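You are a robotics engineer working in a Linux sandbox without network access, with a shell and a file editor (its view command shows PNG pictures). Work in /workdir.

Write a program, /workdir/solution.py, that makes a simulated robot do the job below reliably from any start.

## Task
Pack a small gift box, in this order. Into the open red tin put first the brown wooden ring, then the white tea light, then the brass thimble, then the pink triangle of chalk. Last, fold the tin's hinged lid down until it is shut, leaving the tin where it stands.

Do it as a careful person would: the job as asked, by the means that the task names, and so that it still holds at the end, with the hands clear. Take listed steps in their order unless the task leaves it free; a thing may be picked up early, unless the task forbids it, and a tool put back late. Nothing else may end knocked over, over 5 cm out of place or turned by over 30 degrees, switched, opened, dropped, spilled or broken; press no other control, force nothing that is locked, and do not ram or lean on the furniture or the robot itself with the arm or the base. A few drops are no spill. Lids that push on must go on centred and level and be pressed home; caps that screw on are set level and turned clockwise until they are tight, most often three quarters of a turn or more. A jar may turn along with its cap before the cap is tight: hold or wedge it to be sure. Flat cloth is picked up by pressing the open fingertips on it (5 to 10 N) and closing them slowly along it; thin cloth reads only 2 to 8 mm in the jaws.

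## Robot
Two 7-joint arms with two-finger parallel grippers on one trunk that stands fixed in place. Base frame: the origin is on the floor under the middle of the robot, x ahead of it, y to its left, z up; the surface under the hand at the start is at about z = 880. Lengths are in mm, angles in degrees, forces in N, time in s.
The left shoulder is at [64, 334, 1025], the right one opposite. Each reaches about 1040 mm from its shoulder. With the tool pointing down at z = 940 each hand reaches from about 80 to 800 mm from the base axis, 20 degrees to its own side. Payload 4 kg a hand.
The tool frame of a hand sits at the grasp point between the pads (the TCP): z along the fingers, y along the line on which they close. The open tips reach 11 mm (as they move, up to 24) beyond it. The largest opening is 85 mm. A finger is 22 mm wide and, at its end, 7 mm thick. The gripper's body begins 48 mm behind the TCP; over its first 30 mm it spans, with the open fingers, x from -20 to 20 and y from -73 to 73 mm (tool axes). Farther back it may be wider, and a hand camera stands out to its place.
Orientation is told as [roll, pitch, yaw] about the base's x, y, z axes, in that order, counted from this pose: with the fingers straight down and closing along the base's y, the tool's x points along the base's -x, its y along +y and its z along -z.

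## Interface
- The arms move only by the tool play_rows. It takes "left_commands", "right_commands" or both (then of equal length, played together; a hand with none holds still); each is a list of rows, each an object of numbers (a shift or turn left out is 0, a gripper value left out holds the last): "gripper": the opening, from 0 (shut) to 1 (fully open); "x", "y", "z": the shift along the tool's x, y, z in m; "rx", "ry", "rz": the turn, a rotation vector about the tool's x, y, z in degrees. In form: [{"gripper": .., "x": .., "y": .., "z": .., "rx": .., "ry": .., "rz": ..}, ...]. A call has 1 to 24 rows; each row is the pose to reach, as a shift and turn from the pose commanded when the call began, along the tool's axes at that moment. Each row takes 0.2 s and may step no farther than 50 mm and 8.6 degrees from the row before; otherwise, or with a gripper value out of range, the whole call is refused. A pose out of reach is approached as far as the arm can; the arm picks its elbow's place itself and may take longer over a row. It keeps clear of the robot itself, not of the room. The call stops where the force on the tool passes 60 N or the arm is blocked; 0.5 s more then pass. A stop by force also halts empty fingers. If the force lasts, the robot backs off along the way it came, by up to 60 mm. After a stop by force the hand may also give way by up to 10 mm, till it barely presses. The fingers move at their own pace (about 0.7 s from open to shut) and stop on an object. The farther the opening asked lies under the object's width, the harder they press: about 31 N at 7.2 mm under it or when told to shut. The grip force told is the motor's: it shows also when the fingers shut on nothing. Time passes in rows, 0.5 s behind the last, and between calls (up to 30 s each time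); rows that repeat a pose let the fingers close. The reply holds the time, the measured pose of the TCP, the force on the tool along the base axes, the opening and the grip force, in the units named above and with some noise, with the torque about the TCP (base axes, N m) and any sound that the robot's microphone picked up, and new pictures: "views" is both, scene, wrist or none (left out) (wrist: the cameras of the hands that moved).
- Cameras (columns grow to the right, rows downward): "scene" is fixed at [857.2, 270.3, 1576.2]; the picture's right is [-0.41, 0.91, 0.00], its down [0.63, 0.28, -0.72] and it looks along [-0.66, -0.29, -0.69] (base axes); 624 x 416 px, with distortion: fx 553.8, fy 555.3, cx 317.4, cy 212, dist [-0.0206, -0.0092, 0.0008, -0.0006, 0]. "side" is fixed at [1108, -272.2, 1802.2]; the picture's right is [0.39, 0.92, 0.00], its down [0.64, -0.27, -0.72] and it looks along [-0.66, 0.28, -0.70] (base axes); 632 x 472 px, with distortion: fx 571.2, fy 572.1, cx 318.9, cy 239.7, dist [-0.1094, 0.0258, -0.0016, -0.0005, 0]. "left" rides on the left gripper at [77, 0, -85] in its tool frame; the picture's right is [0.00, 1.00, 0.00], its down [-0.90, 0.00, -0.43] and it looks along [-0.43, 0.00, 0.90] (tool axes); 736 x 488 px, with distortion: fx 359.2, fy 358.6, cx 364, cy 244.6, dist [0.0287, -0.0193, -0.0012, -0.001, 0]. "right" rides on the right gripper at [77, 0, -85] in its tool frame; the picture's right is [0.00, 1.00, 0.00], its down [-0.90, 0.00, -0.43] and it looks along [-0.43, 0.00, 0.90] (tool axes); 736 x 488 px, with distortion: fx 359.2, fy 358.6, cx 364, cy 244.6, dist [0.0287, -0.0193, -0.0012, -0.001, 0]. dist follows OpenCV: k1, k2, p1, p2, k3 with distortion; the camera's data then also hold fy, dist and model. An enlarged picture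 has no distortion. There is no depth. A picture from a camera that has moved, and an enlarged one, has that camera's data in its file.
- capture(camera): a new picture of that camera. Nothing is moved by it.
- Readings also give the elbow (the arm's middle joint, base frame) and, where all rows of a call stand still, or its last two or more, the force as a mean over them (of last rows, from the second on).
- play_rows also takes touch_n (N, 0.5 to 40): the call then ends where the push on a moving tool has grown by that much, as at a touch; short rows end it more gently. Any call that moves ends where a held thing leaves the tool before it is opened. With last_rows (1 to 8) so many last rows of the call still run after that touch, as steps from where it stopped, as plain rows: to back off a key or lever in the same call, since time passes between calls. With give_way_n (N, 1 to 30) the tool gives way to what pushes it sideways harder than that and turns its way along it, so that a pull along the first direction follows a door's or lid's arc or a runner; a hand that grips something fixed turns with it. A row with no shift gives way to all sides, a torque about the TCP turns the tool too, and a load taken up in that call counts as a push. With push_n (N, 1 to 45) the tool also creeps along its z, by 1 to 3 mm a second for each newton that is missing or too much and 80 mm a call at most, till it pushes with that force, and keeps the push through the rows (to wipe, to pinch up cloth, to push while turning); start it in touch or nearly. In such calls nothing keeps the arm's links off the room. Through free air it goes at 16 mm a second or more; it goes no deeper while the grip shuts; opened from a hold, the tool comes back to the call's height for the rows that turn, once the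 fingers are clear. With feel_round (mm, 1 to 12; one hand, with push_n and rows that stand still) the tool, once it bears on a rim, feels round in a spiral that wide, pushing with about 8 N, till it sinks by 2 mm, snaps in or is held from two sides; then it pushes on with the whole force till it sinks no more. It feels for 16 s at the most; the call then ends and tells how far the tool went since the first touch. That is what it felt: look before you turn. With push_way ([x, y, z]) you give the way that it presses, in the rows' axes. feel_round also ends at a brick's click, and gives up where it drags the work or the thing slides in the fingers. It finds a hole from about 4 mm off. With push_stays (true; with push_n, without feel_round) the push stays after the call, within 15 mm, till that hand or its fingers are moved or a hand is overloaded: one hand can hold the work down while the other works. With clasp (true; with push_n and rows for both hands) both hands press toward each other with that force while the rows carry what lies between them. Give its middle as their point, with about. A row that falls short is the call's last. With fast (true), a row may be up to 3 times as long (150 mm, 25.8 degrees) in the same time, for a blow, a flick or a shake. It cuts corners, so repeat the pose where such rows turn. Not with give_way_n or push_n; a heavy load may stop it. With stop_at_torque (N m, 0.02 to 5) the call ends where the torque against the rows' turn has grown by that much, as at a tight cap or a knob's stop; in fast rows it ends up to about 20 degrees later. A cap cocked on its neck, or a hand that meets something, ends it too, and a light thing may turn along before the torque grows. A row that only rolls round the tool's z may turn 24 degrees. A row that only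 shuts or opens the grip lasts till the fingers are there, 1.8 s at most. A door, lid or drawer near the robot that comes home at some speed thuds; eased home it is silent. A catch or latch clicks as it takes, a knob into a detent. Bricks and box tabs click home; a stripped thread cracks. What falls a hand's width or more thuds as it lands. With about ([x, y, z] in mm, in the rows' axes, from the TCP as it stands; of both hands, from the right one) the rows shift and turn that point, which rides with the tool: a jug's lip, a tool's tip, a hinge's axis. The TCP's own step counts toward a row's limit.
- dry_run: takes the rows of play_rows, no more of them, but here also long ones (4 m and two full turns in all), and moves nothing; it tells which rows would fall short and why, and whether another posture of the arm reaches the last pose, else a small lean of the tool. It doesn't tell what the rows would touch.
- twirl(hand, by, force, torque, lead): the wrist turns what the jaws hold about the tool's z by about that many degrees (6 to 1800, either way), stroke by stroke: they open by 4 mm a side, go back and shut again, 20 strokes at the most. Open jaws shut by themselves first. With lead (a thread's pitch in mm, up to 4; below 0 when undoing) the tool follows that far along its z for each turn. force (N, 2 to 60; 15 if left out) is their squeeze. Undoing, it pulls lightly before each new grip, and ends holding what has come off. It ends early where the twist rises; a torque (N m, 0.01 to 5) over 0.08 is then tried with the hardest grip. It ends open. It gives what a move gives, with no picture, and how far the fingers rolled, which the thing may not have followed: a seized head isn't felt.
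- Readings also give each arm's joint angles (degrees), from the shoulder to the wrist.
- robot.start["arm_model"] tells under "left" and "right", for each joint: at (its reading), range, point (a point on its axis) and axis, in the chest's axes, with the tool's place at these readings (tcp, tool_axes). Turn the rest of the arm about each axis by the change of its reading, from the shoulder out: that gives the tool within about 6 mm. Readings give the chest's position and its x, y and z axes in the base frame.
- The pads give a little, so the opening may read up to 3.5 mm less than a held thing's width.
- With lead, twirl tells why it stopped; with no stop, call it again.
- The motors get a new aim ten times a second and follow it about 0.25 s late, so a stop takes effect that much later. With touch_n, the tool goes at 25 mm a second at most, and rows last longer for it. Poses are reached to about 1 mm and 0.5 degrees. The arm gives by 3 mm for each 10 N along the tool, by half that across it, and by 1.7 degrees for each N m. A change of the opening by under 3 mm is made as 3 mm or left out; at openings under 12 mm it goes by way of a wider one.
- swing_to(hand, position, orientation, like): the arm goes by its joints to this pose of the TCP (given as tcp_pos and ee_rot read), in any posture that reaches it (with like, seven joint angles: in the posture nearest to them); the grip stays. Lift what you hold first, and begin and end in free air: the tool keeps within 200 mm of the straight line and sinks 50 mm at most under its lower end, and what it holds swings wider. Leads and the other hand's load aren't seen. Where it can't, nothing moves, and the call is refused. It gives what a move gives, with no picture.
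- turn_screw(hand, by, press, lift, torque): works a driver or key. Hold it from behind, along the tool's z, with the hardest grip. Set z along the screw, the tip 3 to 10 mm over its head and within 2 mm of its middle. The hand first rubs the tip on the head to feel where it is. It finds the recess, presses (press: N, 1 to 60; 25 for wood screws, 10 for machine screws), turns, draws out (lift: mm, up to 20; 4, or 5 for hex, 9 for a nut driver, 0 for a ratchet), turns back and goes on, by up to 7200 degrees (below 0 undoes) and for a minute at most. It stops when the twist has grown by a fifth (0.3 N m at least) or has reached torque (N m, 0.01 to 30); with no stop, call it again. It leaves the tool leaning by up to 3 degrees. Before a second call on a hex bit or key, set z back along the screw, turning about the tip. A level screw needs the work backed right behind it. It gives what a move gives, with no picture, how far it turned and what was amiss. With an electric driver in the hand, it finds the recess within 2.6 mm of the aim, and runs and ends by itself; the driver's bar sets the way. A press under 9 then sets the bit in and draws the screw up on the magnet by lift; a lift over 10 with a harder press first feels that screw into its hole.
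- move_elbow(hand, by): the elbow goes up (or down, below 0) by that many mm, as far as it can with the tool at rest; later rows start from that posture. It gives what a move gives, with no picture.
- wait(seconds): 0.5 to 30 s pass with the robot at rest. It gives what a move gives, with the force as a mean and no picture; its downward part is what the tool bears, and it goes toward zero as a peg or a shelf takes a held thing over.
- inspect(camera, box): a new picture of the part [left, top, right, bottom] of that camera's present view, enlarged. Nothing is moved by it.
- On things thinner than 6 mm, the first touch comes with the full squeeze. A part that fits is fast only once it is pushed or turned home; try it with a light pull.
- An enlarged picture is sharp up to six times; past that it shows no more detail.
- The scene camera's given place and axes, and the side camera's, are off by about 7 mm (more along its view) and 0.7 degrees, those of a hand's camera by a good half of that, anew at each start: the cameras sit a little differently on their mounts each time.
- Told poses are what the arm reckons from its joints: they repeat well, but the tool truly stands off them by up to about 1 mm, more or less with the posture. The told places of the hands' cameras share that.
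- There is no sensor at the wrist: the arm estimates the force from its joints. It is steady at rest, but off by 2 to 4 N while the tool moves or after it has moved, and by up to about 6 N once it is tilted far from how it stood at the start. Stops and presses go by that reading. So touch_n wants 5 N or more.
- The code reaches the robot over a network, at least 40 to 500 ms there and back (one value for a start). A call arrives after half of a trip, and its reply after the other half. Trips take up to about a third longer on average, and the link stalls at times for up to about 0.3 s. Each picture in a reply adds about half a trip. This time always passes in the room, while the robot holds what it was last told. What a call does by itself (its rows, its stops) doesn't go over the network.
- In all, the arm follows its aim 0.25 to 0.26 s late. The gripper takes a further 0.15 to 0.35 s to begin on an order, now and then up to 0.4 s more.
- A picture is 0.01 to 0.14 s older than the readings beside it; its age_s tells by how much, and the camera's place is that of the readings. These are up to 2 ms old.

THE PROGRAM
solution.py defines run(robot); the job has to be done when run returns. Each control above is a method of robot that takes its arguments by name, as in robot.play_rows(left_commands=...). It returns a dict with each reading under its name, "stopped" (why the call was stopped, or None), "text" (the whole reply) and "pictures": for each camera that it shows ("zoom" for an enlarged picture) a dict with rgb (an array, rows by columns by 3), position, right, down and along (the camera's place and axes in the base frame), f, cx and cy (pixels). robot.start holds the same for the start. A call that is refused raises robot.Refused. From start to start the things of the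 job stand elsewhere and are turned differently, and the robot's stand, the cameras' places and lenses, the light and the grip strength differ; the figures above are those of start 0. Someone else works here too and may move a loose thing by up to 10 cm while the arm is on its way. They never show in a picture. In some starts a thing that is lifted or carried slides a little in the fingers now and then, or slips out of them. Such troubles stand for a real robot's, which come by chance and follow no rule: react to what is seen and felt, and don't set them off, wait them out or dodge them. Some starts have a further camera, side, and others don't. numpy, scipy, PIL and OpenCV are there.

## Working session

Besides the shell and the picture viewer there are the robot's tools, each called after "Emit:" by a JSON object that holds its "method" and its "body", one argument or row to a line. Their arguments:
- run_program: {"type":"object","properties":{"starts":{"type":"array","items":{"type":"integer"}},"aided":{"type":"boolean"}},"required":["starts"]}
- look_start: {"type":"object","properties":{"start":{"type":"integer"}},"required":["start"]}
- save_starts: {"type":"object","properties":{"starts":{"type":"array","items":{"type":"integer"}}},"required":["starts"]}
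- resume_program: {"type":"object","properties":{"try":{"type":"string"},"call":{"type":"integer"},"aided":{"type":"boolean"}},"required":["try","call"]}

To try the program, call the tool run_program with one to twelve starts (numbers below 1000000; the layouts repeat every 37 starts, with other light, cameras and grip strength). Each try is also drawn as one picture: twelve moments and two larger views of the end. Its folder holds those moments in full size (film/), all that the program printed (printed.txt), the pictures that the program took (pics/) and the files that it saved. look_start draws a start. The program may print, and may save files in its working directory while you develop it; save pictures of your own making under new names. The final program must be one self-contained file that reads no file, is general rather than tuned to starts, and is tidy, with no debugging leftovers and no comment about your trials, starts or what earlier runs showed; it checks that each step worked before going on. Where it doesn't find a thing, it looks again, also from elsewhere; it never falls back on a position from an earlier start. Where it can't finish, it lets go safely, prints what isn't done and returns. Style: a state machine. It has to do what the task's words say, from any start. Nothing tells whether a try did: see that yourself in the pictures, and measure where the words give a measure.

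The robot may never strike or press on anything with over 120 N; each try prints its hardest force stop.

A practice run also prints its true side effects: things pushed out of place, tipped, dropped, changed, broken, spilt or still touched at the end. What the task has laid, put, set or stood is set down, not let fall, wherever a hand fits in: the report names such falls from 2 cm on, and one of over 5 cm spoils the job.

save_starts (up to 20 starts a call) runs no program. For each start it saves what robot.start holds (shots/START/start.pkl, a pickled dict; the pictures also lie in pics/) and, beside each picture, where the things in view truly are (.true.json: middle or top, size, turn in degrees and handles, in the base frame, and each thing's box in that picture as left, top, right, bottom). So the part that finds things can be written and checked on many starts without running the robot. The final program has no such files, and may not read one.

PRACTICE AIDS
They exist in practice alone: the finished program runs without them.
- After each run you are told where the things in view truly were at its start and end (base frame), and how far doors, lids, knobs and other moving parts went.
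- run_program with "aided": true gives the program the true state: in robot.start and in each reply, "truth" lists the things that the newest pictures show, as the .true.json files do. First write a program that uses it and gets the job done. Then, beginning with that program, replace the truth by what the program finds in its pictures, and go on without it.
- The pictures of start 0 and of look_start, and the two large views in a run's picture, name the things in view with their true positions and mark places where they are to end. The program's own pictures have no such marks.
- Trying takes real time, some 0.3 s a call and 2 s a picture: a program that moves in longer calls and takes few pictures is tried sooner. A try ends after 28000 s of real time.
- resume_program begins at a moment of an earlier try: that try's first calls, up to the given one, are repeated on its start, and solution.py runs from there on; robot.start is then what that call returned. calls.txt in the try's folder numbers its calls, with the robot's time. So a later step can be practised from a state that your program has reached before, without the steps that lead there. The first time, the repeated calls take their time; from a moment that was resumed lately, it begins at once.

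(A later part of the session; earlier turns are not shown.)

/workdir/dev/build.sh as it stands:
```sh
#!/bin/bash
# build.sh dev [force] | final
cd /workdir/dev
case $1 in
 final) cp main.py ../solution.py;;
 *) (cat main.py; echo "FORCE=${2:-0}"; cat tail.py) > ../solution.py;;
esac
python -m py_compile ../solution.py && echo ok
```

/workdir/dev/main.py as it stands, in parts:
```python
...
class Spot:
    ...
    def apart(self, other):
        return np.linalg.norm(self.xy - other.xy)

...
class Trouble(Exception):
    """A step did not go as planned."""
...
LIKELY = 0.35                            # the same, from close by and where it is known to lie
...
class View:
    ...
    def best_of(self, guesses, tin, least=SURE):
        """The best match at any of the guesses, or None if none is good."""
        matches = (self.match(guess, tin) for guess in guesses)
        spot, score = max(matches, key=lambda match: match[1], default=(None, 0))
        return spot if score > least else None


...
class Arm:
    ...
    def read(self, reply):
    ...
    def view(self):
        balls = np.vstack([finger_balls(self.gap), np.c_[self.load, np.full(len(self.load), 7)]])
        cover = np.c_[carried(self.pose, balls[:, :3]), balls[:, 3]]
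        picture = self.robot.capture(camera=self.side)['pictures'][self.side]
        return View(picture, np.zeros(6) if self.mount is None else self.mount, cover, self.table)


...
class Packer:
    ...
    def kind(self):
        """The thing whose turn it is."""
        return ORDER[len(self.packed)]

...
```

```bash
cd /workdir/dev; sed -n 720,1050p main.py
```

```text
    def likeness(self, spot, tin, level, count, step):
        """How well each cell of a square round the spot has the thing's colour, and the places of the cells."""
        rgb, xy = self.plan(self.rgb, spot.xy, level, count, step)
        image = spot.colour.likeness(tint(rgb) - self.table)
        if spot.in_tin:
            image[tin.outside(xy) > -WALL] = 0
        return image, xy

    def guesses(self, kind, tin):
        """Spots, on the table, in the tin and on its rim, where a patch of the thing's colour stands out."""
        spots = []
        for base, count, step in ((TABLE, 160, 2.5), (FLOOR, 60, 1.5), (RIM, 60, 2.0)):
            blank = Spot(kind, tin.xy, base=base)
            image, xy = self.likeness(blank, tin, base + kind.height * 0.8, count, step)
            size = (kind.width if blank.colour.all_over else min(kind.width, 1.8 * kind.head)) / step
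            response = cv2.GaussianBlur(image, (0, 0), size / 4) - cv2.GaussianBlur(image, (0, 0), size / 1.5)
            peaks = (response > 0.15) & (response == cv2.dilate(response, np.ones((11, 11)))) & (xy[..., 0] > TRUNK_X)
            found = (replace(blank, xy=at) for at in xy[peaks][np.argsort(-response[peaks])])
            spots += itertools.islice((spot for spot in found if tin.bears(spot) and self.shows(spot, tin)), 3)
        return spots

    def template(self, spot, half, step):
        """Weights that add up to 1 on the thing's top, and to -1 on a band round the whole thing."""
        size, slack = (2 * half + 1,) * 2, spot.kind.slack
        whole = filled(size, (self.onto(spot.hull(), spot.top) - spot.xy) / step + half)
        depth, gap = (step * cv2.distanceTransform(mask, cv2.DIST_L2, 3) for mask in (whole, 1 - whole))
        face = filled(size, (spot.outline(spot.kind.head - 1) - spot.xy) / step + half)
        if spot.colour.all_over:
            face = depth > slack
        band = (gap > slack) & (gap < slack + 6)
        return (face / face.sum() - band / band.sum()).astype(np.float32)

    def match(self, spot, tin):
        """The thing's true spot near this one, and a score that is 1 for a perfect match."""
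        score = 0.0
        for step, search, turns in ((1.5, 9, np.arange(0, 120, 10)), (0.5, 6, np.arange(-6, 7, 1.5))):
            half = int((min(np.abs(self.onto(spot.hull(), spot.top) - spot.xy).max(), 60) + 10) / step)
            image, xy = self.likeness(spot, tin, spot.top, half + search, step)
            results = []
            for turn in (0,) if spot.kind.round else turns:
                turned = replace(spot, yaw=spot.yaw + turn)
                response = cv2.matchTemplate(image, self.template(turned, half, step), cv2.TM_CCORR)
                weights = np.maximum(response - response.max() + 0.03, 0)[..., None]
                middle = (xy[half:-half, half:-half] * weights).sum((0, 1)) / weights.sum()
                results.append((response.max(), replace(turned, xy=middle)))
            score, spot = max(results, key=lambda result: result[0])
        return spot, score

    def best_of(self, guesses, tin, least=SURE):
        """The best match at any of the guesses, or None if none is good."""
        matches = (self.match(guess, tin) for guess in guesses)
        spot, score = max(matches, key=lambda match: match[1], default=(None, 0))
        return spot if score > least else None


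def table_tint(views, tin):
    """The tint of the bright ground round the tin."""
    colours = np.vstack([view.plan(view.rgb, tin.xy, TABLE, 50, 4.0)[0].reshape(-1, 3) for view in views])
    return np.median(tint(colours[colours[:, 1] >= min(80, colours[:, 1].max())]), axis=0)


def calibrate(views, tin):
    """The mount of a hand camera and the tin's place, from views of the tin from several sides."""
    outlines = [view.red_at(tin)[1] for view in views]

    def misfits(x):
        for view in views:
            view.remount(x[4:10])
        return np.concatenate([view.misfit(outline, Tin(*x[:4])) - x[10] for view, outline in zip(views, outlines)])

    doubt = np.array([6, 6, 6, 0.6, 0.6, 0.6, 0.5])       # of the mount and of the blur at edges
    x = np.r_[tin.x, tin.y, tin.yaw, tin.lid, np.zeros(7)]
    for scale in (4, 0.6):
        x = least_squares(lambda x: np.r_[misfits(x), x[4:] / doubt], x, loss='cauchy', f_scale=scale, max_nfev=30).x
    if sum(len(outline) > 60 for outline in outlines) < 3 or np.mean(np.abs(misfits(x)) < 2) < 0.6:
        raise Trouble('the views of the tin do not agree')
    return x[4:10], Tin(*x[:4])


# ---------------------------------------------------------------------------- moving

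TOUCH = 6.0                              # N


class Arm:
    """One arm with its hand and camera, and its latest readings."""

    def __init__(self, robot, side):
        self.robot, self.side = robot, side
        self.mount = None                # of the camera, once it is calibrated
        self.table = None                # the table's tint in the camera
        self.load = NO_LOAD              # points of the held thing, in the tool frame
        self.clicked = False
        self.asked = OPEN                # the opening
        self.read(robot.start)

    def read(self, reply):
        axes = Rotation.from_euler('xyz', reply[self.side + '_ee_rot'], degrees=True)
        self.pose = np.r_[reply[self.side + '_tcp_pos'], axes.as_euler('yxz', degrees=True) * (-1, 1, 1)]
        self.joints = reply[self.side + '_joint angles']
        turn = free_yaw(self.side, self.pose) - SIDES[self.side] * self.joints[6]
        self.pose[5] = turn + wrap(self.pose[5] - turn)
        self.gap = float(np.clip(reply[self.side + '_finger_gap'], 0, OPEN))
        self.squeezing = reply[self.side + '_grip_force'] > 3 or self.gap > self.asked + 1.5
        self.clicked |= 'click' in reply.get('text', '')

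    def balls(self):
        return hand_balls(self.gap, self.load, play=6)      # the load may slide in the fingers

    def send(self, rows, **options):
        """Plays the rows, and returns why they were stopped, or None."""
        reply = self.robot.play_rows(**{self.side + '_commands': rows}, **options)
        self.read(reply)
        return reply['stopped']

    def holding(self):
        """Whether the fingers press on something.  The force may dip for a moment."""
        if not self.squeezing:
            self.read(self.robot.wait(seconds=1.0))
        return self.squeezing

    def grip(self, gap):
        self.asked = gap
        self.send([{'gripper': gap / OPEN}])

    def raise_elbow(self):
        """Left to itself, the elbow drifts aside until a joint is at its end."""
        if abs(self.joints[2]) > 35:
            with suppress(self.robot.Refused):
                self.read(self.robot.move_elbow(hand=self.side, by=200))

    def unwind(self):
        """Rises into free air, and swings back into the usual posture there."""
        self.go(raised(self.pose, max(PARK[2] - self.pose[2], 0)))
        turn = Rotation.from_matrix(axes_of(self.pose) @ DOWN).as_euler('xyz', degrees=True)
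        self.read(self.robot.swing_to(hand=self.side, position=self.pose[:3].tolist(), orientation=turn.tolist(),
                                      like=ELBOW_UP))

    def follow(self, path, step, **options):
        """Goes along the path by about step mm a row (one figure, or one for each of its steps)."""
        turns = np.linalg.norm(np.diff(path[:, 3:], axis=0), axis=1)
        effort = np.r_[0, np.cumsum(np.maximum(travel_of(path) / step, turns / 7) + 1e-9)]
        marks = np.linspace(0, effort[-1], int(effort[-1]) + 2)[1:]
        poses = np.stack([np.interp(marks, effort, column) for column in path.T], -1)
        for first in range(0, len(poses), 22):
            batch = poses[first:first + 22]
            shifts = in_tool(self.pose, batch[:, :3]) / 1000
            turns = Rotation.from_matrix(axes_of(self.pose).T @ axes_of(batch)).as_rotvec(degrees=True)
            stopped = self.send([dict(zip(('x', 'y', 'z', 'rx', 'ry', 'rz'), row))
                                 for row in np.c_[shifts, turns].tolist()], **options)
            if len(self.load) and not self.holding():
                raise Trouble('the thing slipped out of the fingers')
            if stopped:
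                return stopped
            if travel_of(np.array([self.pose, batch[-1]]))[0] > 8:
                raise OutOfReach(f'the {self.side} arm fell short')
        return None

    def move(self, path, step):
        stopped = self.follow(path, step)
        if stopped:
            raise Trouble(f'the {self.side} arm was stopped: {stopped}')

    def go(self, pose, step=15.0):
        self.move(interpolate([self.pose, pose]), step)

    def lower(self, pose, beyond):
        """Goes down to the pose, and so far beyond, until it touches.  Returns the height over the pose."""
        if np.linalg.norm(self.pose[:2] - pose[:2]) > 0.8 or np.abs(self.pose[3:] - pose[3:]).max() > 0.7:
            self.go(raised(pose, self.pose[2] - pose[2]), 6)
        height, stalls = self.pose[2] - pose[2], 0
        for _ in range(14):
            before, far = height, height > 15
            path = interpolate([self.pose, raised(pose, 12 if far else -beyond)])
            touched = self.follow(path, 4.5 if far else 2.0, touch_n=TOUCH)
            height = self.pose[2] - pose[2]
            stalls = stalls + 1 if before - height < 1.5 else 0
            # The force reading is noisy: an early touch counts only if two more pushes get no farther.
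            if (height < 1.8 or stalls == 2) if touched else not far:
                break
        if not touched and height + beyond > 1.5:         # it bears all the same: the arm has given way
            self.go(raised(self.pose, height + beyond))
        return height

    def view(self):
        balls = np.vstack([finger_balls(self.gap), np.c_[self.load, np.full(len(self.load), 7)]])
        cover = np.c_[carried(self.pose, balls[:, :3]), balls[:, 3]]
        picture = self.robot.capture(camera=self.side)['pictures'][self.side]
        return View(picture, np.zeros(6) if self.mount is None else self.mount, cover, self.table)


# ---------------------------------------------------------------------------- the job

class State(Enum):
    PREPARE = auto()
    FIND_TIN = auto()
    CALIBRATE = auto()
    CHOOSE = auto()
    SEARCH = auto()
    LOCATE = auto()
    APPROACH = auto()
    GRASP = auto()
    CARRY = auto()
    SET_DOWN = auto()
    CHECK_PACKED = auto()
    MAKE_ROOM = auto()
    FOLD_LID = auto()
    PRESS_LID = auto()
    CHECK_LID = auto()
    CHANGE_ARM = auto()
    RECOVER = auto()
    PUT_BACK = auto()
    START_AFRESH = auto()
    GIVE_UP = auto()
    RETREAT = auto()
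    DONE = auto()


class Packer:
    """The state machine.  Each state is the method of its name, and returns the next state."""

    MOST_VISITS = 20                     # to one state, for one step of the job
    HOVER = 40.0                         # over a grasp
    PRESSES = (8.0, 18.0, 30.0, 40.0)    # N, on the lid, one after the other

    def __init__(self, robot):
        self.robot = robot
        self.arm, self.idle = Arm(robot, 'left'), Arm(robot, 'right')
        self.scene = Scene()
        self.packed = []
        self.unseen = []                 # things that were let go in the tin, but not made out there
        self.shut = False
        self.visits = Counter()
        self.mistaken = []               # spots at which a closer look did not show the thing
        self.taken = None                # the grasp that is planned, or was last made
        self.target = None               # the pose that sets the held thing down in the tin
        self.level = FLOOR               # the height on which it is set down
        self.parted = None               # where the thing left the fingers, until it is seen again

    def run(self):
        state = State.PREPARE
        while state is not State.DONE:
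            self.visits[state, len(self.packed)] += 1
            if self.visited(state) > self.MOST_VISITS:
                state = State.GIVE_UP
            try:
                state = getattr(self, state.name.lower())()
            except (Trouble, self.robot.Refused, ValueError, cv2.error) as trouble:     # the last two: from a fit
                print(f'{state.name}: {trouble}')
                state = State.DONE if state in (State.GIVE_UP, State.RETREAT) else State.RECOVER
        self.report()

    def report(self):
        notes = [f'Not done: the {kind.name} is not in the tin.' for kind in ORDER[len(self.packed):]]
        notes += [] if self.shut else ['Not done: the lid is not shut.']
        notes += [f'Not certain: the {kind.name} was let go in the tin, and then seen neither there nor elsewhere.'
                  for kind in self.unseen]
        print('\n'.join(notes) or 'All four things are in the tin, and its lid is shut.')

    # ---- helpers

    @property
    def kind(self):
        """The thing whose turn it is."""
        return ORDER[len(self.packed)]

    def visited(self, state):
        """How often the state has been entered in this step of the job."""
        return self.visits[state, len(self.packed)]

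    def travel(self, goal, least_z=0.0, arm=None):
        """Takes the hand to the goal, or as near over it as a route may go; slowly where it is tight."""
        arm = arm or self.arm
        arm.raise_elbow()
        balls = arm.balls()
        path = self.scene.route(arm.side, arm.pose, goal, balls, least_z)
        arm.move(path, np.clip(self.scene.clearance(path[1:], balls), 6, 40))

    def rise(self):
        """Goes straight up until the hand is clear of everything."""
        lift = self.scene.lift_needed(self.arm.pose, self.arm.balls())
        if lift > 1:
            self.arm.go(raised(self.arm.pose, lift), 10)

    def park(self, arm):
        self.travel(PARK * (1, SIDES[arm.side], 1, 1, 1, SIDES[arm.side]), TABLE + 200, arm)

    def unload(self, level):
        """Enters the thing that has left the fingers as lying under them: in the tin, on this level."""
        points = carried(self.arm.pose, self.arm.load)[:, :2]
        x, y = points[0] - points.mean(0)
        spot = Spot(self.taken.spot.kind, points.mean(0), np.degrees(np.arctan2(y, x)), level)
        self.scene.spots[self.kind] = self.parted = spot if self.scene.tin.bears(spot) else replace(spot, base=TABLE)
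        self.arm.load = NO_LOAD

    def view_from(self, eyes, target):
        """A view of the target from the first of the eyes that the arm can get to, or None."""
        pose = self.scene.vantage(self.arm.side, self.arm.pose, eyes, target, self.arm.gap)
        if pose is not None:
            with suppress(OutOfReach):
                self.travel(pose, min(pose[2], TABLE + 120))
                return self.arm.view()
        return None

    def fixed_views(self):
        for camera in ('scene', 'side'):
            if camera in self.robot.start['pictures']:
                yield View(self.robot.capture(camera=camera)['pictures'][camera])

    def sighting(self, view, kind):
        """The thing as this view shows it, or None.  A known spot that is out of view is trusted,
        unless the thing shows right under the camera."""
        tin, known = self.scene.tin, self.scene.spots.get(kind)
        handled = kind == self.kind and self.visited(State.GRASP) > 0
        shapes = (THIMBLE, FALLEN_THIMBLE) if handled and kind == THIMBLE else (kind,)
        in_view = known is not None and view.shows(known, tin)
        if in_view and (spot := view.best_of([replace(known, kind=shape) for shape in shapes], tin)):
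            return spot
        guesses = [guess for shape in shapes for guess in view.guesses(shape, tin)
                   if (handled or guess.base == TABLE)
                   and (known is None or in_view or np.linalg.norm(guess.xy - view.eye[:2]) < 150)
                   and not any(wrong.kind == kind and wrong.apart(guess) < 25 for wrong in self.mistaken)]
        return view.best_of(guesses, tin)

    def note(self, view):
        """Enters the things still to pack that the view shows, and returns their spots."""
        seen = {kind: spot for kind in ORDER[len(self.packed):] if (spot := self.sighting(view, kind))}
        self.scene.spots.update(seen)
        return seen
```

```bash
cd /workdir/dev; sed -n 1050,1380p main.py; cat tail.py
```

```text
    def seen_tin(self, view):
        """The tin as this view shows it, also if it has been moved a little, or None."""
        tin, overlap = view.fit_tin(self.scene.tin)
        if overlap < GOOD_OVERLAP:
            tin = view.find_tin()
        return tin if tin and np.linalg.norm(tin.xy - self.scene.tin.xy) < 130 else None

    def tin_has_moved(self, view, tolerance):
        """Tells whether the view shows the tin at another place, and if so enters that."""
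        tin = self.seen_tin(view)
        if tin is None or np.linalg.norm(tin.xy - self.scene.tin.xy) < tolerance:
            return False
        self.scene.move_tin(replace(tin, lid=self.scene.tin.lid))
        return True

    def look_into_tin(self, offset=(0, 0)):
        """A view from above, with the tin and what has been packed brought up to date."""
        tin = self.scene.tin
        eyes = at_height(np.tile(tin.place(np.add(offset, (-6, 0))), (3, 1)), TABLE + np.array([230, 270, 310]))
        view = self.view_from(eyes, at_height(tin.xy, FLOOR))
        tin = view and self.seen_tin(view)
        if tin is None:
            raise Trouble('the tin is not seen well')
        self.scene.move_tin(tin)
        for kind in self.packed:
            known = self.scene.spots[kind]
            anywhere = [guess for guess in view.guesses(known.kind, tin) if guess.in_tin]
            self.scene.spots[kind] = view.best_of([known], tin) or view.best_of(anywhere, tin) or known
        return view

    def next_thing(self):
        self.packed.append(self.kind)
        self.parted = None
        return State.MAKE_ROOM if self.packed[-1] is RING else State.CHOOSE

    # ---- states

    def prepare(self):
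        for arm in (self.idle, self.arm):
            if arm.gap < OPEN - 3:
                arm.grip(OPEN)
        self.park(self.idle)
        return State.FIND_TIN

    def find_tin(self):
        self.scene.tin = None
        for x, y, lean in ((330, 30, 5), (420, 30, 15), (330, -150, 10), (330, 220, 10)):
            self.travel(np.array([x, y * SIDES[self.arm.side], TABLE + 330, lean, 0, 0.0]), TABLE + 230)
            self.scene.tin = self.arm.view().find_tin()
            if self.scene.tin:
                return State.CALIBRATE
        for view in self.fixed_views():
            self.scene.tin = self.scene.tin or view.find_tin()
        return State.CALIBRATE if self.scene.tin else State.GIVE_UP

    def calibrate(self):
        """Looks at the tin from several sides, which tells both its place and the camera's mount."""
        arm, tin = self.arm, self.scene.tin
        views = []
        for bearing, reach, height in ((180, 210, 380), (180, 100, 290), (270, 110, 290), (345, 100, 300)):
            bearings = SIDES[arm.side] * (bearing - np.array([0, 20, 40]))
            views.append(self.view_from(at_height(tin.xy + reach * heading(bearings), TABLE + height),
                                        at_height(tin.xy, RIM)))
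        views = [view for view in views if view]
        arm.mount, tin = calibrate(views, tin)
        arm.table = table_tint(views, tin)
        self.scene.move_tin(tin)
        for view in views:
            view.table = arm.table
            self.note(view)
        return State.CHOOSE

    def change_arm(self):
        self.arm.grip(OPEN)
        self.park(self.arm)
        self.arm, self.idle = self.idle, self.arm
        return State.CALIBRATE if self.arm.mount is None else State.CHOOSE

    def choose(self):
        if self.visited(State.RECOVER) // 3 > self.visited(State.START_AFRESH):
            return State.START_AFRESH
        if len(self.packed) == len(ORDER):
            return State.FOLD_LID
        spot = self.scene.spots.get(self.kind)
        if spot is None:
            return State.SEARCH
        return State.CHECK_PACKED if spot.in_tin else State.LOCATE

    def search(self):
        """Looks for the thing whose turn it is: with the fixed cameras, then from all round the tin."""
        kind, tin = self.kind, self.scene.tin
        for view in self.fixed_views():
            view.table = table_tint([view], tin)
            spot = self.sighting(view, kind)
            if spot and spot.base == TABLE:               # they do not see the tin's inside well
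                self.scene.spots[kind] = spot
                return State.CHOOSE
        self.arm.grip(OPEN)
        for uv in ((0, 0), (-150, 0), (-100, 150), (60, 150), (130, 0), (60, -150), (-100, -150)):
            target = tin.place(uv)
            view = self.view_from(at_height(target - [(0, 0), (60, 0), (120, 0)], TABLE + 310),
                                  at_height(target, TABLE))
            if view and kind in self.note(view):
                return State.CHOOSE
        self.mistaken.clear()
        if self.parted and tin.outside(self.parted.xy) < 30:
            self.unseen.append(kind)
            self.scene.spots[kind] = replace(self.parted, base=FLOOR)
            return self.next_thing()
        print(f'SEARCH: the {kind.name} was not found')
        return State.START_AFRESH if self.visited(State.START_AFRESH) < 3 else State.GIVE_UP

    def locate(self):
        """Looks at the thing from above until two views agree, as they do for what lies on the table."""
        kind, arm = self.kind, self.arm
        used, sightings = [], []
        for _ in range(4):
            spot = self.scene.spots[kind]
            if spot.in_tin:
                return State.CHECK_PACKED
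            now = carried(arm.pose, EYE[None])[0]
            eyes = at_height(spot.xy + np.vstack([r * heading(np.arange(0, 360, 45)) for r in (55, 130)]), TABLE + 280)
            eyes = [eye for eye in eyes if all(np.linalg.norm(eye - other) > 70 for other in used)]
            eyes.sort(key=lambda eye: (self.scene.tin.hides(at_height(spot.xy, spot.base + 1), eye),
                                       np.linalg.norm(eye[:2] - spot.xy) > 100, np.linalg.norm(eye - now)))
            view = self.view_from(eyes, spot.crown)
            if view is None:
                break
            used.append(view.eye)
            self.tin_has_moved(view, 12)
            if seen := self.note(view).get(kind):
                if any(seen.apart(earlier) < 6 for earlier in sightings):
                    self.parted = None
                    return State.APPROACH
                sightings.append(seen)
        self.mistaken += sightings + [spot, self.scene.spots.pop(kind)]
        return State.SEARCH

    def approach(self):
        """Hovers over the thing and looks again, until it lies where the grasp expects it."""
        kind, spot = self.kind, self.scene.spots[self.kind]
        own = self.scene.grasp(self.arm.side, self.arm.pose, spot)
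        if own is None or own.cost > 60:
            other = self.scene.grasp(self.idle.side, self.idle.pose, spot)
            if other and (own is None or other.cost + 60 < own.cost):
                return State.CHANGE_ARM
        if own is None:
            raise Trouble(f'no hand can get at the {kind.name}')
        if abs(self.arm.gap - own.opening) > 3:
            self.arm.grip(own.opening)
        self.travel(raised(own.pose, self.HOVER), TABLE + 65)
        view = self.arm.view()
        self.note(view)
        seen = view.best_of([spot], self.scene.tin, LIKELY)
        if seen is None:
            return State.LOCATE
        self.scene.spots[kind] = seen
        self.taken = self.scene.grasp(self.arm.side, self.arm.pose, seen)
        if self.taken is None or self.taken.opening != own.opening:
            return State.APPROACH
        return State.GRASP if np.abs(self.taken.pose - own.pose).max() < 5 else State.APPROACH

    def grasp(self):
        """Feels for the table beside the thing, makes sure that it is still there, and lifts it."""
        arm, grasp, spot, kind = self.arm, self.taken, self.taken.spot, self.taken.spot.kind
        free = carried(grasp.pose, tip_corners(arm.gap))[:, 2].min() - spot.base
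        error = arm.lower(raised(grasp.pose, -free), 4)
        if error > 4:
            raise Trouble(f'a finger came down on something by the {kind.name}')
        pose = raised(grasp.pose, error if error > -3 else 0)
        arm.go(pose, 4)
        seen = arm.view().best_of([spot], self.scene.tin, LIKELY)
        if seen is None or seen.apart(spot) > 5 + kind.slack:
            raise Trouble(f'the {kind.name} is no longer between the fingers')
        arm.grip(kind.width - SQUEEZE)
        if not arm.holding() or abs(arm.gap - kind.width) > 6 + kind.slack:
            arm.grip(grasp.opening)
            raise Trouble(f'the fingers did not get the {kind.name}')
        points = at_height(np.vstack([spot.outline(kind.foot), spot.outline(kind.foot / 2)[::3]]), spot.base)
        arm.load = in_tool(grasp.pose, points)
        del self.scene.spots[kind]
        arm.go(raised(pose, 30), 8)
        return State.CARRY

    def carry(self):
        """Brings the thing over its place in the tin, and checks the tin from there."""
        arm, grasp, kind = self.arm, self.taken, self.taken.spot.kind
        held = replace(kind, width=max(kind.width, arm.gap))                           # it may sit askew
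        margins = (4.5, 3.5, 2.5, 1) if self.visited(State.SET_DOWN) else (2.5, 1)     # wider after a mishap
        self.target, self.level = self.scene.placement(arm.side, held, arm.load, grasp.pose[3], margins)
        self.travel(raised(self.target, RIM + ROUTE_MARGIN - self.level))
        return State.CARRY if self.tin_has_moved(arm.view(), 5) else State.SET_DOWN

    def set_down(self):
        """Lowers the thing until it bears, and lets go of it."""
        arm, kind = self.arm, self.taken.spot.kind
        error = arm.lower(self.target, 5)
        if error > 19:                   # up to there, it has slid down in the fingers or rests on another thing
            raise Trouble(f'the {kind.name} met something {error:.0f} mm over its place')
        arm.go(raised(arm.pose, 1))      # a finger that bears on the floor would drag the tin as it opens
        arm.grip(max(kind.width, arm.gap) + RELEASE)
        self.unload(self.level)
        arm.go(raised(self.target, RIM + ROUTE_MARGIN + 5 - self.level), 8)
        return State.CHECK_PACKED

    def check_packed(self):
        """Looks into the tin: the thing has to lie in it."""
        kind = self.kind
        for offset in ((0, 0), (-10, 25), (-10, -25)):
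            view = self.look_into_tin(offset)
            if seen := self.note(view).get(kind):
                return self.next_thing() if seen.in_tin else State.LOCATE
        self.mistaken.append(self.scene.spots.pop(kind))
        raise Trouble(f'the {kind.name} is not seen in the tin')

    def make_room(self):
        """Slides the ring to the end of the tin, where the open hand cannot set it down."""
        arm = self.arm
        poses = self.scene.nudge(arm.side, self.scene.spots[RING])
        if poses is not None:
            arm.grip(0)
            self.travel(raised(poses[0], RIM + ROUTE_MARGIN - FLOOR))
            if arm.lower(poses[0], 0) < 3:
                arm.follow(interpolate([arm.pose, poses[1]]), 3, touch_n=TOUCH)
                arm.go(poses[1] - np.r_[4 * heading(self.scene.tin.yaw + 90), 0, 0, 0, 0], 4)
            arm.go(raised(arm.pose, RIM + ROUTE_MARGIN - FLOOR), 10)
            self.look_into_tin()
        return State.CHOOSE

    def fold_lid(self):
        """Pushes the lid over from behind, until it is nearly shut."""
        arm, scene = self.arm, self.scene
        path = scene.fold(arm.side)
        if path is None:
            if scene.fold(self.idle.side) is None:
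                raise Trouble('no hand can get behind the lid')
            return State.CHANGE_ARM
        arm.grip(0)
        self.travel(path[0])
        if arm.lower(path[0], 0) > 5:
            raise Trouble('the fingers met something behind the lid')
        arm.clicked = False
        arm.follow(path, 4, touch_n=TOUCH + 2)
        angle = scene.fold_angles()[np.argmin(np.linalg.norm(path[:, :3] - arm.pose[:3], axis=1))]
        scene.tin = replace(scene.tin, lid=min(angle, scene.tin.lid))
        if angle > 15:
            raise Trouble('the lid resists')
        return State.PRESS_LID

    def press_lid(self):
        """Presses the lid home, harder and harder, until its catch clicks."""
        arm, start = self.arm, self.arm.pose
        for force in self.PRESSES:
            arm.follow(interpolate([arm.pose, raised(start, -36)]), 1.5, touch_n=force)
            if arm.clicked:
                break
        arm.go(raised(start, 30), 10)
        return State.CHECK_LID

    def check_lid(self):
        """Measures the lid's angle from in front of the tin."""
        tin = self.scene.tin
        self.arm.grip(OPEN)
        eyes = at_height(tin.place([(-190, 0), (-150, 0), (-110, 0)]), TABLE + 230)
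        view = self.view_from(eyes, at_height(tin.xy, RIM))
        fits = [view.fit_tin(replace(tin, lid=lid)) for lid in (0, 20, 50, 90)] if view else []
        tin, overlap = max(fits, key=lambda fit: fit[1], default=(tin, 0))
        if overlap < GOOD_OVERLAP:
            raise Trouble('the tin is not seen well')
        self.scene.move_tin(tin)
        self.shut = tin.lid < (4 if self.arm.clicked else 1)
        return State.RETREAT if self.shut else State.CHOOSE

    def recover(self):
        """Gets the hand clear, and takes up the job again from what is seen."""
        arm, scene = self.arm, self.scene
        if len(arm.load) and not arm.holding():
            self.unload(FLOOR)
        self.rise()
        if len(arm.load):
            return State.PUT_BACK
        if scene.tin is None or arm.mount is None:
            return State.FIND_TIN
        if len(self.packed) == len(ORDER):
            return State.CHECK_LID
        with suppress(Trouble):
            self.look_into_tin()
        return State.CHOOSE

    def put_back(self):
        """Sets the held thing down where it was taken from, to take it afresh."""
        grasp = self.taken
        self.travel(raised(grasp.pose, self.HOVER))
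        self.arm.lower(grasp.pose, 4)
        self.arm.grip(grasp.opening)
        self.unload(grasp.spot.base)
        self.arm.go(raised(self.arm.pose, self.HOVER), 8)
        return State.CHOOSE

    def start_afresh(self):
        """After repeated trouble: unwinds the arm, and every second time goes on with the other one."""
        with suppress(OutOfReach):
            self.park(self.arm)
        self.arm.unwind()
        return State.CHOOSE if self.visited(State.START_AFRESH) % 2 else State.CHANGE_ARM

    def give_up(self):
        """Sets down what is held: where it was taken from or, failing that, on whatever is under it."""
        arm = self.arm
        if len(arm.load):
            with suppress(Trouble, self.robot.Refused):
                self.put_back()
        if len(arm.load) and arm.holding():
            arm.lower(raised(arm.pose, TABLE - carried(arm.pose, arm.load)[:, 2].min()), 4)
            arm.grip(arm.gap + RELEASE)
        arm.load = NO_LOAD
        return State.RETREAT

    def retreat(self):
        self.rise()
        self.arm.grip(OPEN)
        self.park(self.arm)
        return State.DONE


def run(robot):
    Packer(robot).run()


# ======================= development only =======================
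import pickle as _pk
_N={RING:'cedar ring',TEA_LIGHT:'tea light',THIMBLE:'thimble',CHALK:'tailors chalk'}
_G={'n':0,'state':'','truth':None,'t':0,'P':None}
_log=open('log.txt','w')
def _p(*a): print(f"{_G['t']:6.1f}",*a,file=_log,flush=True)
np.set_printoptions(precision=1,suppress=True,linewidth=200)
def _tr(r):
    t=r.get('truth')
    if t is not None: _G['truth']=t.get('things',t) if isinstance(t,dict) else t
class _R:
    def __init__(s,r): s.r=r; s.start=r.start; s.Refused=r.Refused
    def capture(s,camera):
        r=s.r.capture(camera=camera); _tr(r); P=_G['P']; a=P.arm
        _pk.dump({'pic':r['pictures'][camera],'truth':_G['truth'],'cam':camera,'state':_G['state'],'pose':a.pose,'gap':a.gap,'load':a.load,'mount':a.mount,
                  'tin':None if P.scene.tin is None else vars(P.scene.tin),'tint':a.table,'npacked':len(P.packed),
                  'spots':{k.name:(v.xy,v.yaw,v.base) for k,v in P.scene.spots.items()}},open(f"s{_G['n']:03d}_{_G['state']}_{camera}.pkl",'wb'))
        _p('   pic',_G['n'],camera); _G['n']+=1
        return r
    def play_rows(s,**k):
        r=s.r.play_rows(**k); _tr(r); _G['t']=r['t']; h='left' if 'left_commands' in k else 'right'
        heard=[l for l in r['text'].splitlines() if 'heard' in l]
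        _p('  ',h[0],len(k[h+'_commands']),{a:b for a,b in k.items() if 'comm' not in a} or '',r[h+'_tcp_pos'],r[h+'_ee_rot'],'F',r[h+'_force'],'gap',r[h+'_finger_gap'],r[h+'_grip_force'],'j',np.round(r[h+'_joint angles']).astype(int),(r['stopped'] or '').replace('the force on the tool changed by as much as was asked','TOUCH')[:150],heard or '')
        return r
    def __getattr__(s,n): return getattr(s.r,n)
def _wrap(name):
    f=getattr(Packer,name)
    def g(self):
        _G['state']=name; _p(name.upper(),len(self.packed),'tin',None if self.scene.tin is None else np.array(list(vars(self.scene.tin).values())))
        return f(self)
    setattr(Packer,name,g)
for _s in State:
    if _s is not State.DONE: _wrap(_s.name.lower())
_best=View.best_of; _match=View.match; _fit=View.fit_tin
def _m(self,g,tin):
    r=_match(self,g,tin); _G['sc'].append(round(float(r[1]),2)); return r
View.match=_m
def _f(self,g,o=None):
    r=_fit(self,g,o)
    if o is None: _p('     fit',np.array(list(vars(r[0]).values())),round(r[1],2))
    return r
View.fit_tin=_f
def _b(self,guesses,tin,least=SURE):
    _G['sc']=[]; r=_best(self,guesses,tin,least)
    if guesses and (r is not None or len(guesses)==1):
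        kind=guesses[0].kind; t=[x for x in _G['truth'] or [] if x['name']==_N[kind]]; e=''
        if t:
            xy=np.array(t[0]['centre'][:2],float)-(0 if kind.round else 6.7*heading(t[0]['yaw']+90)); e=(xy,t[0]['centre'][2],t[0]['tilt'],'err',round(float(np.linalg.norm(xy-(r or guesses[0]).xy)),1))
        _p('     see',kind.name.split()[-1],None if r is None else (r.xy,round(r.yaw),r.base,r.kind.slack),_G['sc'],e)
    return r
View.best_of=_b
_choose=Packer.choose
def _c(self):
    if FORCE==9 and len(self.packed) in (1,3) and self.visited(State.CHOOSE)==1:
        t=self.scene.tin; d=(35,-55) if len(self.packed)==1 else (-50,40)
        self.scene.move_tin(replace(t,x=t.x+d[0],y=t.y+d[1]))
    if FORCE==9 and len(self.packed)==4 and self.visited(State.CHOOSE)==1:
        t=self.scene.tin; self.scene.move_tin(replace(t,x=t.x+0,y=t.y+0))
    if 0<FORCE<6 and len(self.packed)==FORCE-1 and self.visited(State.START_AFRESH)<2: return State.START_AFRESH
    return _choose(self)
Packer.choose=_c
if FORCE==7:
    _sight=Packer.sighting
    Packer.sighting=lambda self,view,kind: None if kind==TEA_LIGHT else _sight(self,view,kind)
if FORCE==8:
    def _pl(*a): raise Trouble('there is no room for it in the tin')
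    Scene.placement=_pl; Packer.MOST_VISITS=4
if FORCE>=10:
    _carry=Packer.carry; _which={10:(0,),11:(1,),12:(2,),13:(3,),14:(0,1,2,3),15:(2,3),16:(1,2)}[FORCE]
    def _drop(self):
        if len(self.packed) not in _which or self.visited(State.CARRY)>1: return _carry(self)
        _G['state']='drop'; _p('DROP',len(self.packed))
        arm=self.arm; rng=np.random.default_rng(int(abs(arm.pose[0])*10+abs(arm.pose[1])*1000))
        self.target,self.level=self.scene.placement(arm.side,self.taken.spot.kind,arm.load,self.taken.pose[3],(2.5,1))
        goal=raised(self.target,RIM+ROUTE_MARGIN-self.level)
        goal[:2]+=self.scene.tin.place(rng.uniform((-48,-62),(15,62)))-carried(goal,arm.load).mean(0)[:2]
        goal[5]+=rng.uniform(-10,30)
        self.travel(goal); load,arm.load=arm.load,NO_LOAD
        arm.send([{'gripper':(arm.gap+10)/OPEN}]); arm.send([{'gripper':arm.asked/OPEN}]); arm.load=load
        raise Trouble('probe drop')
    Packer.carry=_drop
def run(robot):
    _tr(robot.start); P=Packer(_R(robot)); _G['P']=P; P.run()
```

```bash
cd /workdir/dev; cp main.py main_v6.py; python - <<'E'
s=open('main.py').read()
old="""        seen = arm.view().best_of([spot], self.scene.tin, LIKELY)
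        if seen is None or seen.apart(spot) > 5 + kind.slack:
            raise Trouble(f'the {kind.name} is no longer between the fingers')
"""
new="""        if self.doubted is None or self.doubted.apart(spot) > 4:     # found there twice, it only mirrors the hand
            seen = arm.view().best_of([spot], self.scene.tin, LIKELY)
            if seen is None or seen.apart(spot) > 5 + kind.slack:
                self.doubted = spot
                raise Trouble(f'the {kind.name} is not seen between the fingers')
"""
assert old in s
s=s.replace(old,new)
old="""        self.taken = None                # the grasp that is planned, or was last made
"""
new="""        self.doubted = None              # the last spot at which the thing did not show between the fingers
"""+old
assert old in s
s=s.replace(old,new)
open('main.py','w').write(s)
E
awk 'length>120' main.py; ./build.sh dev 11
```

```text
ok
```

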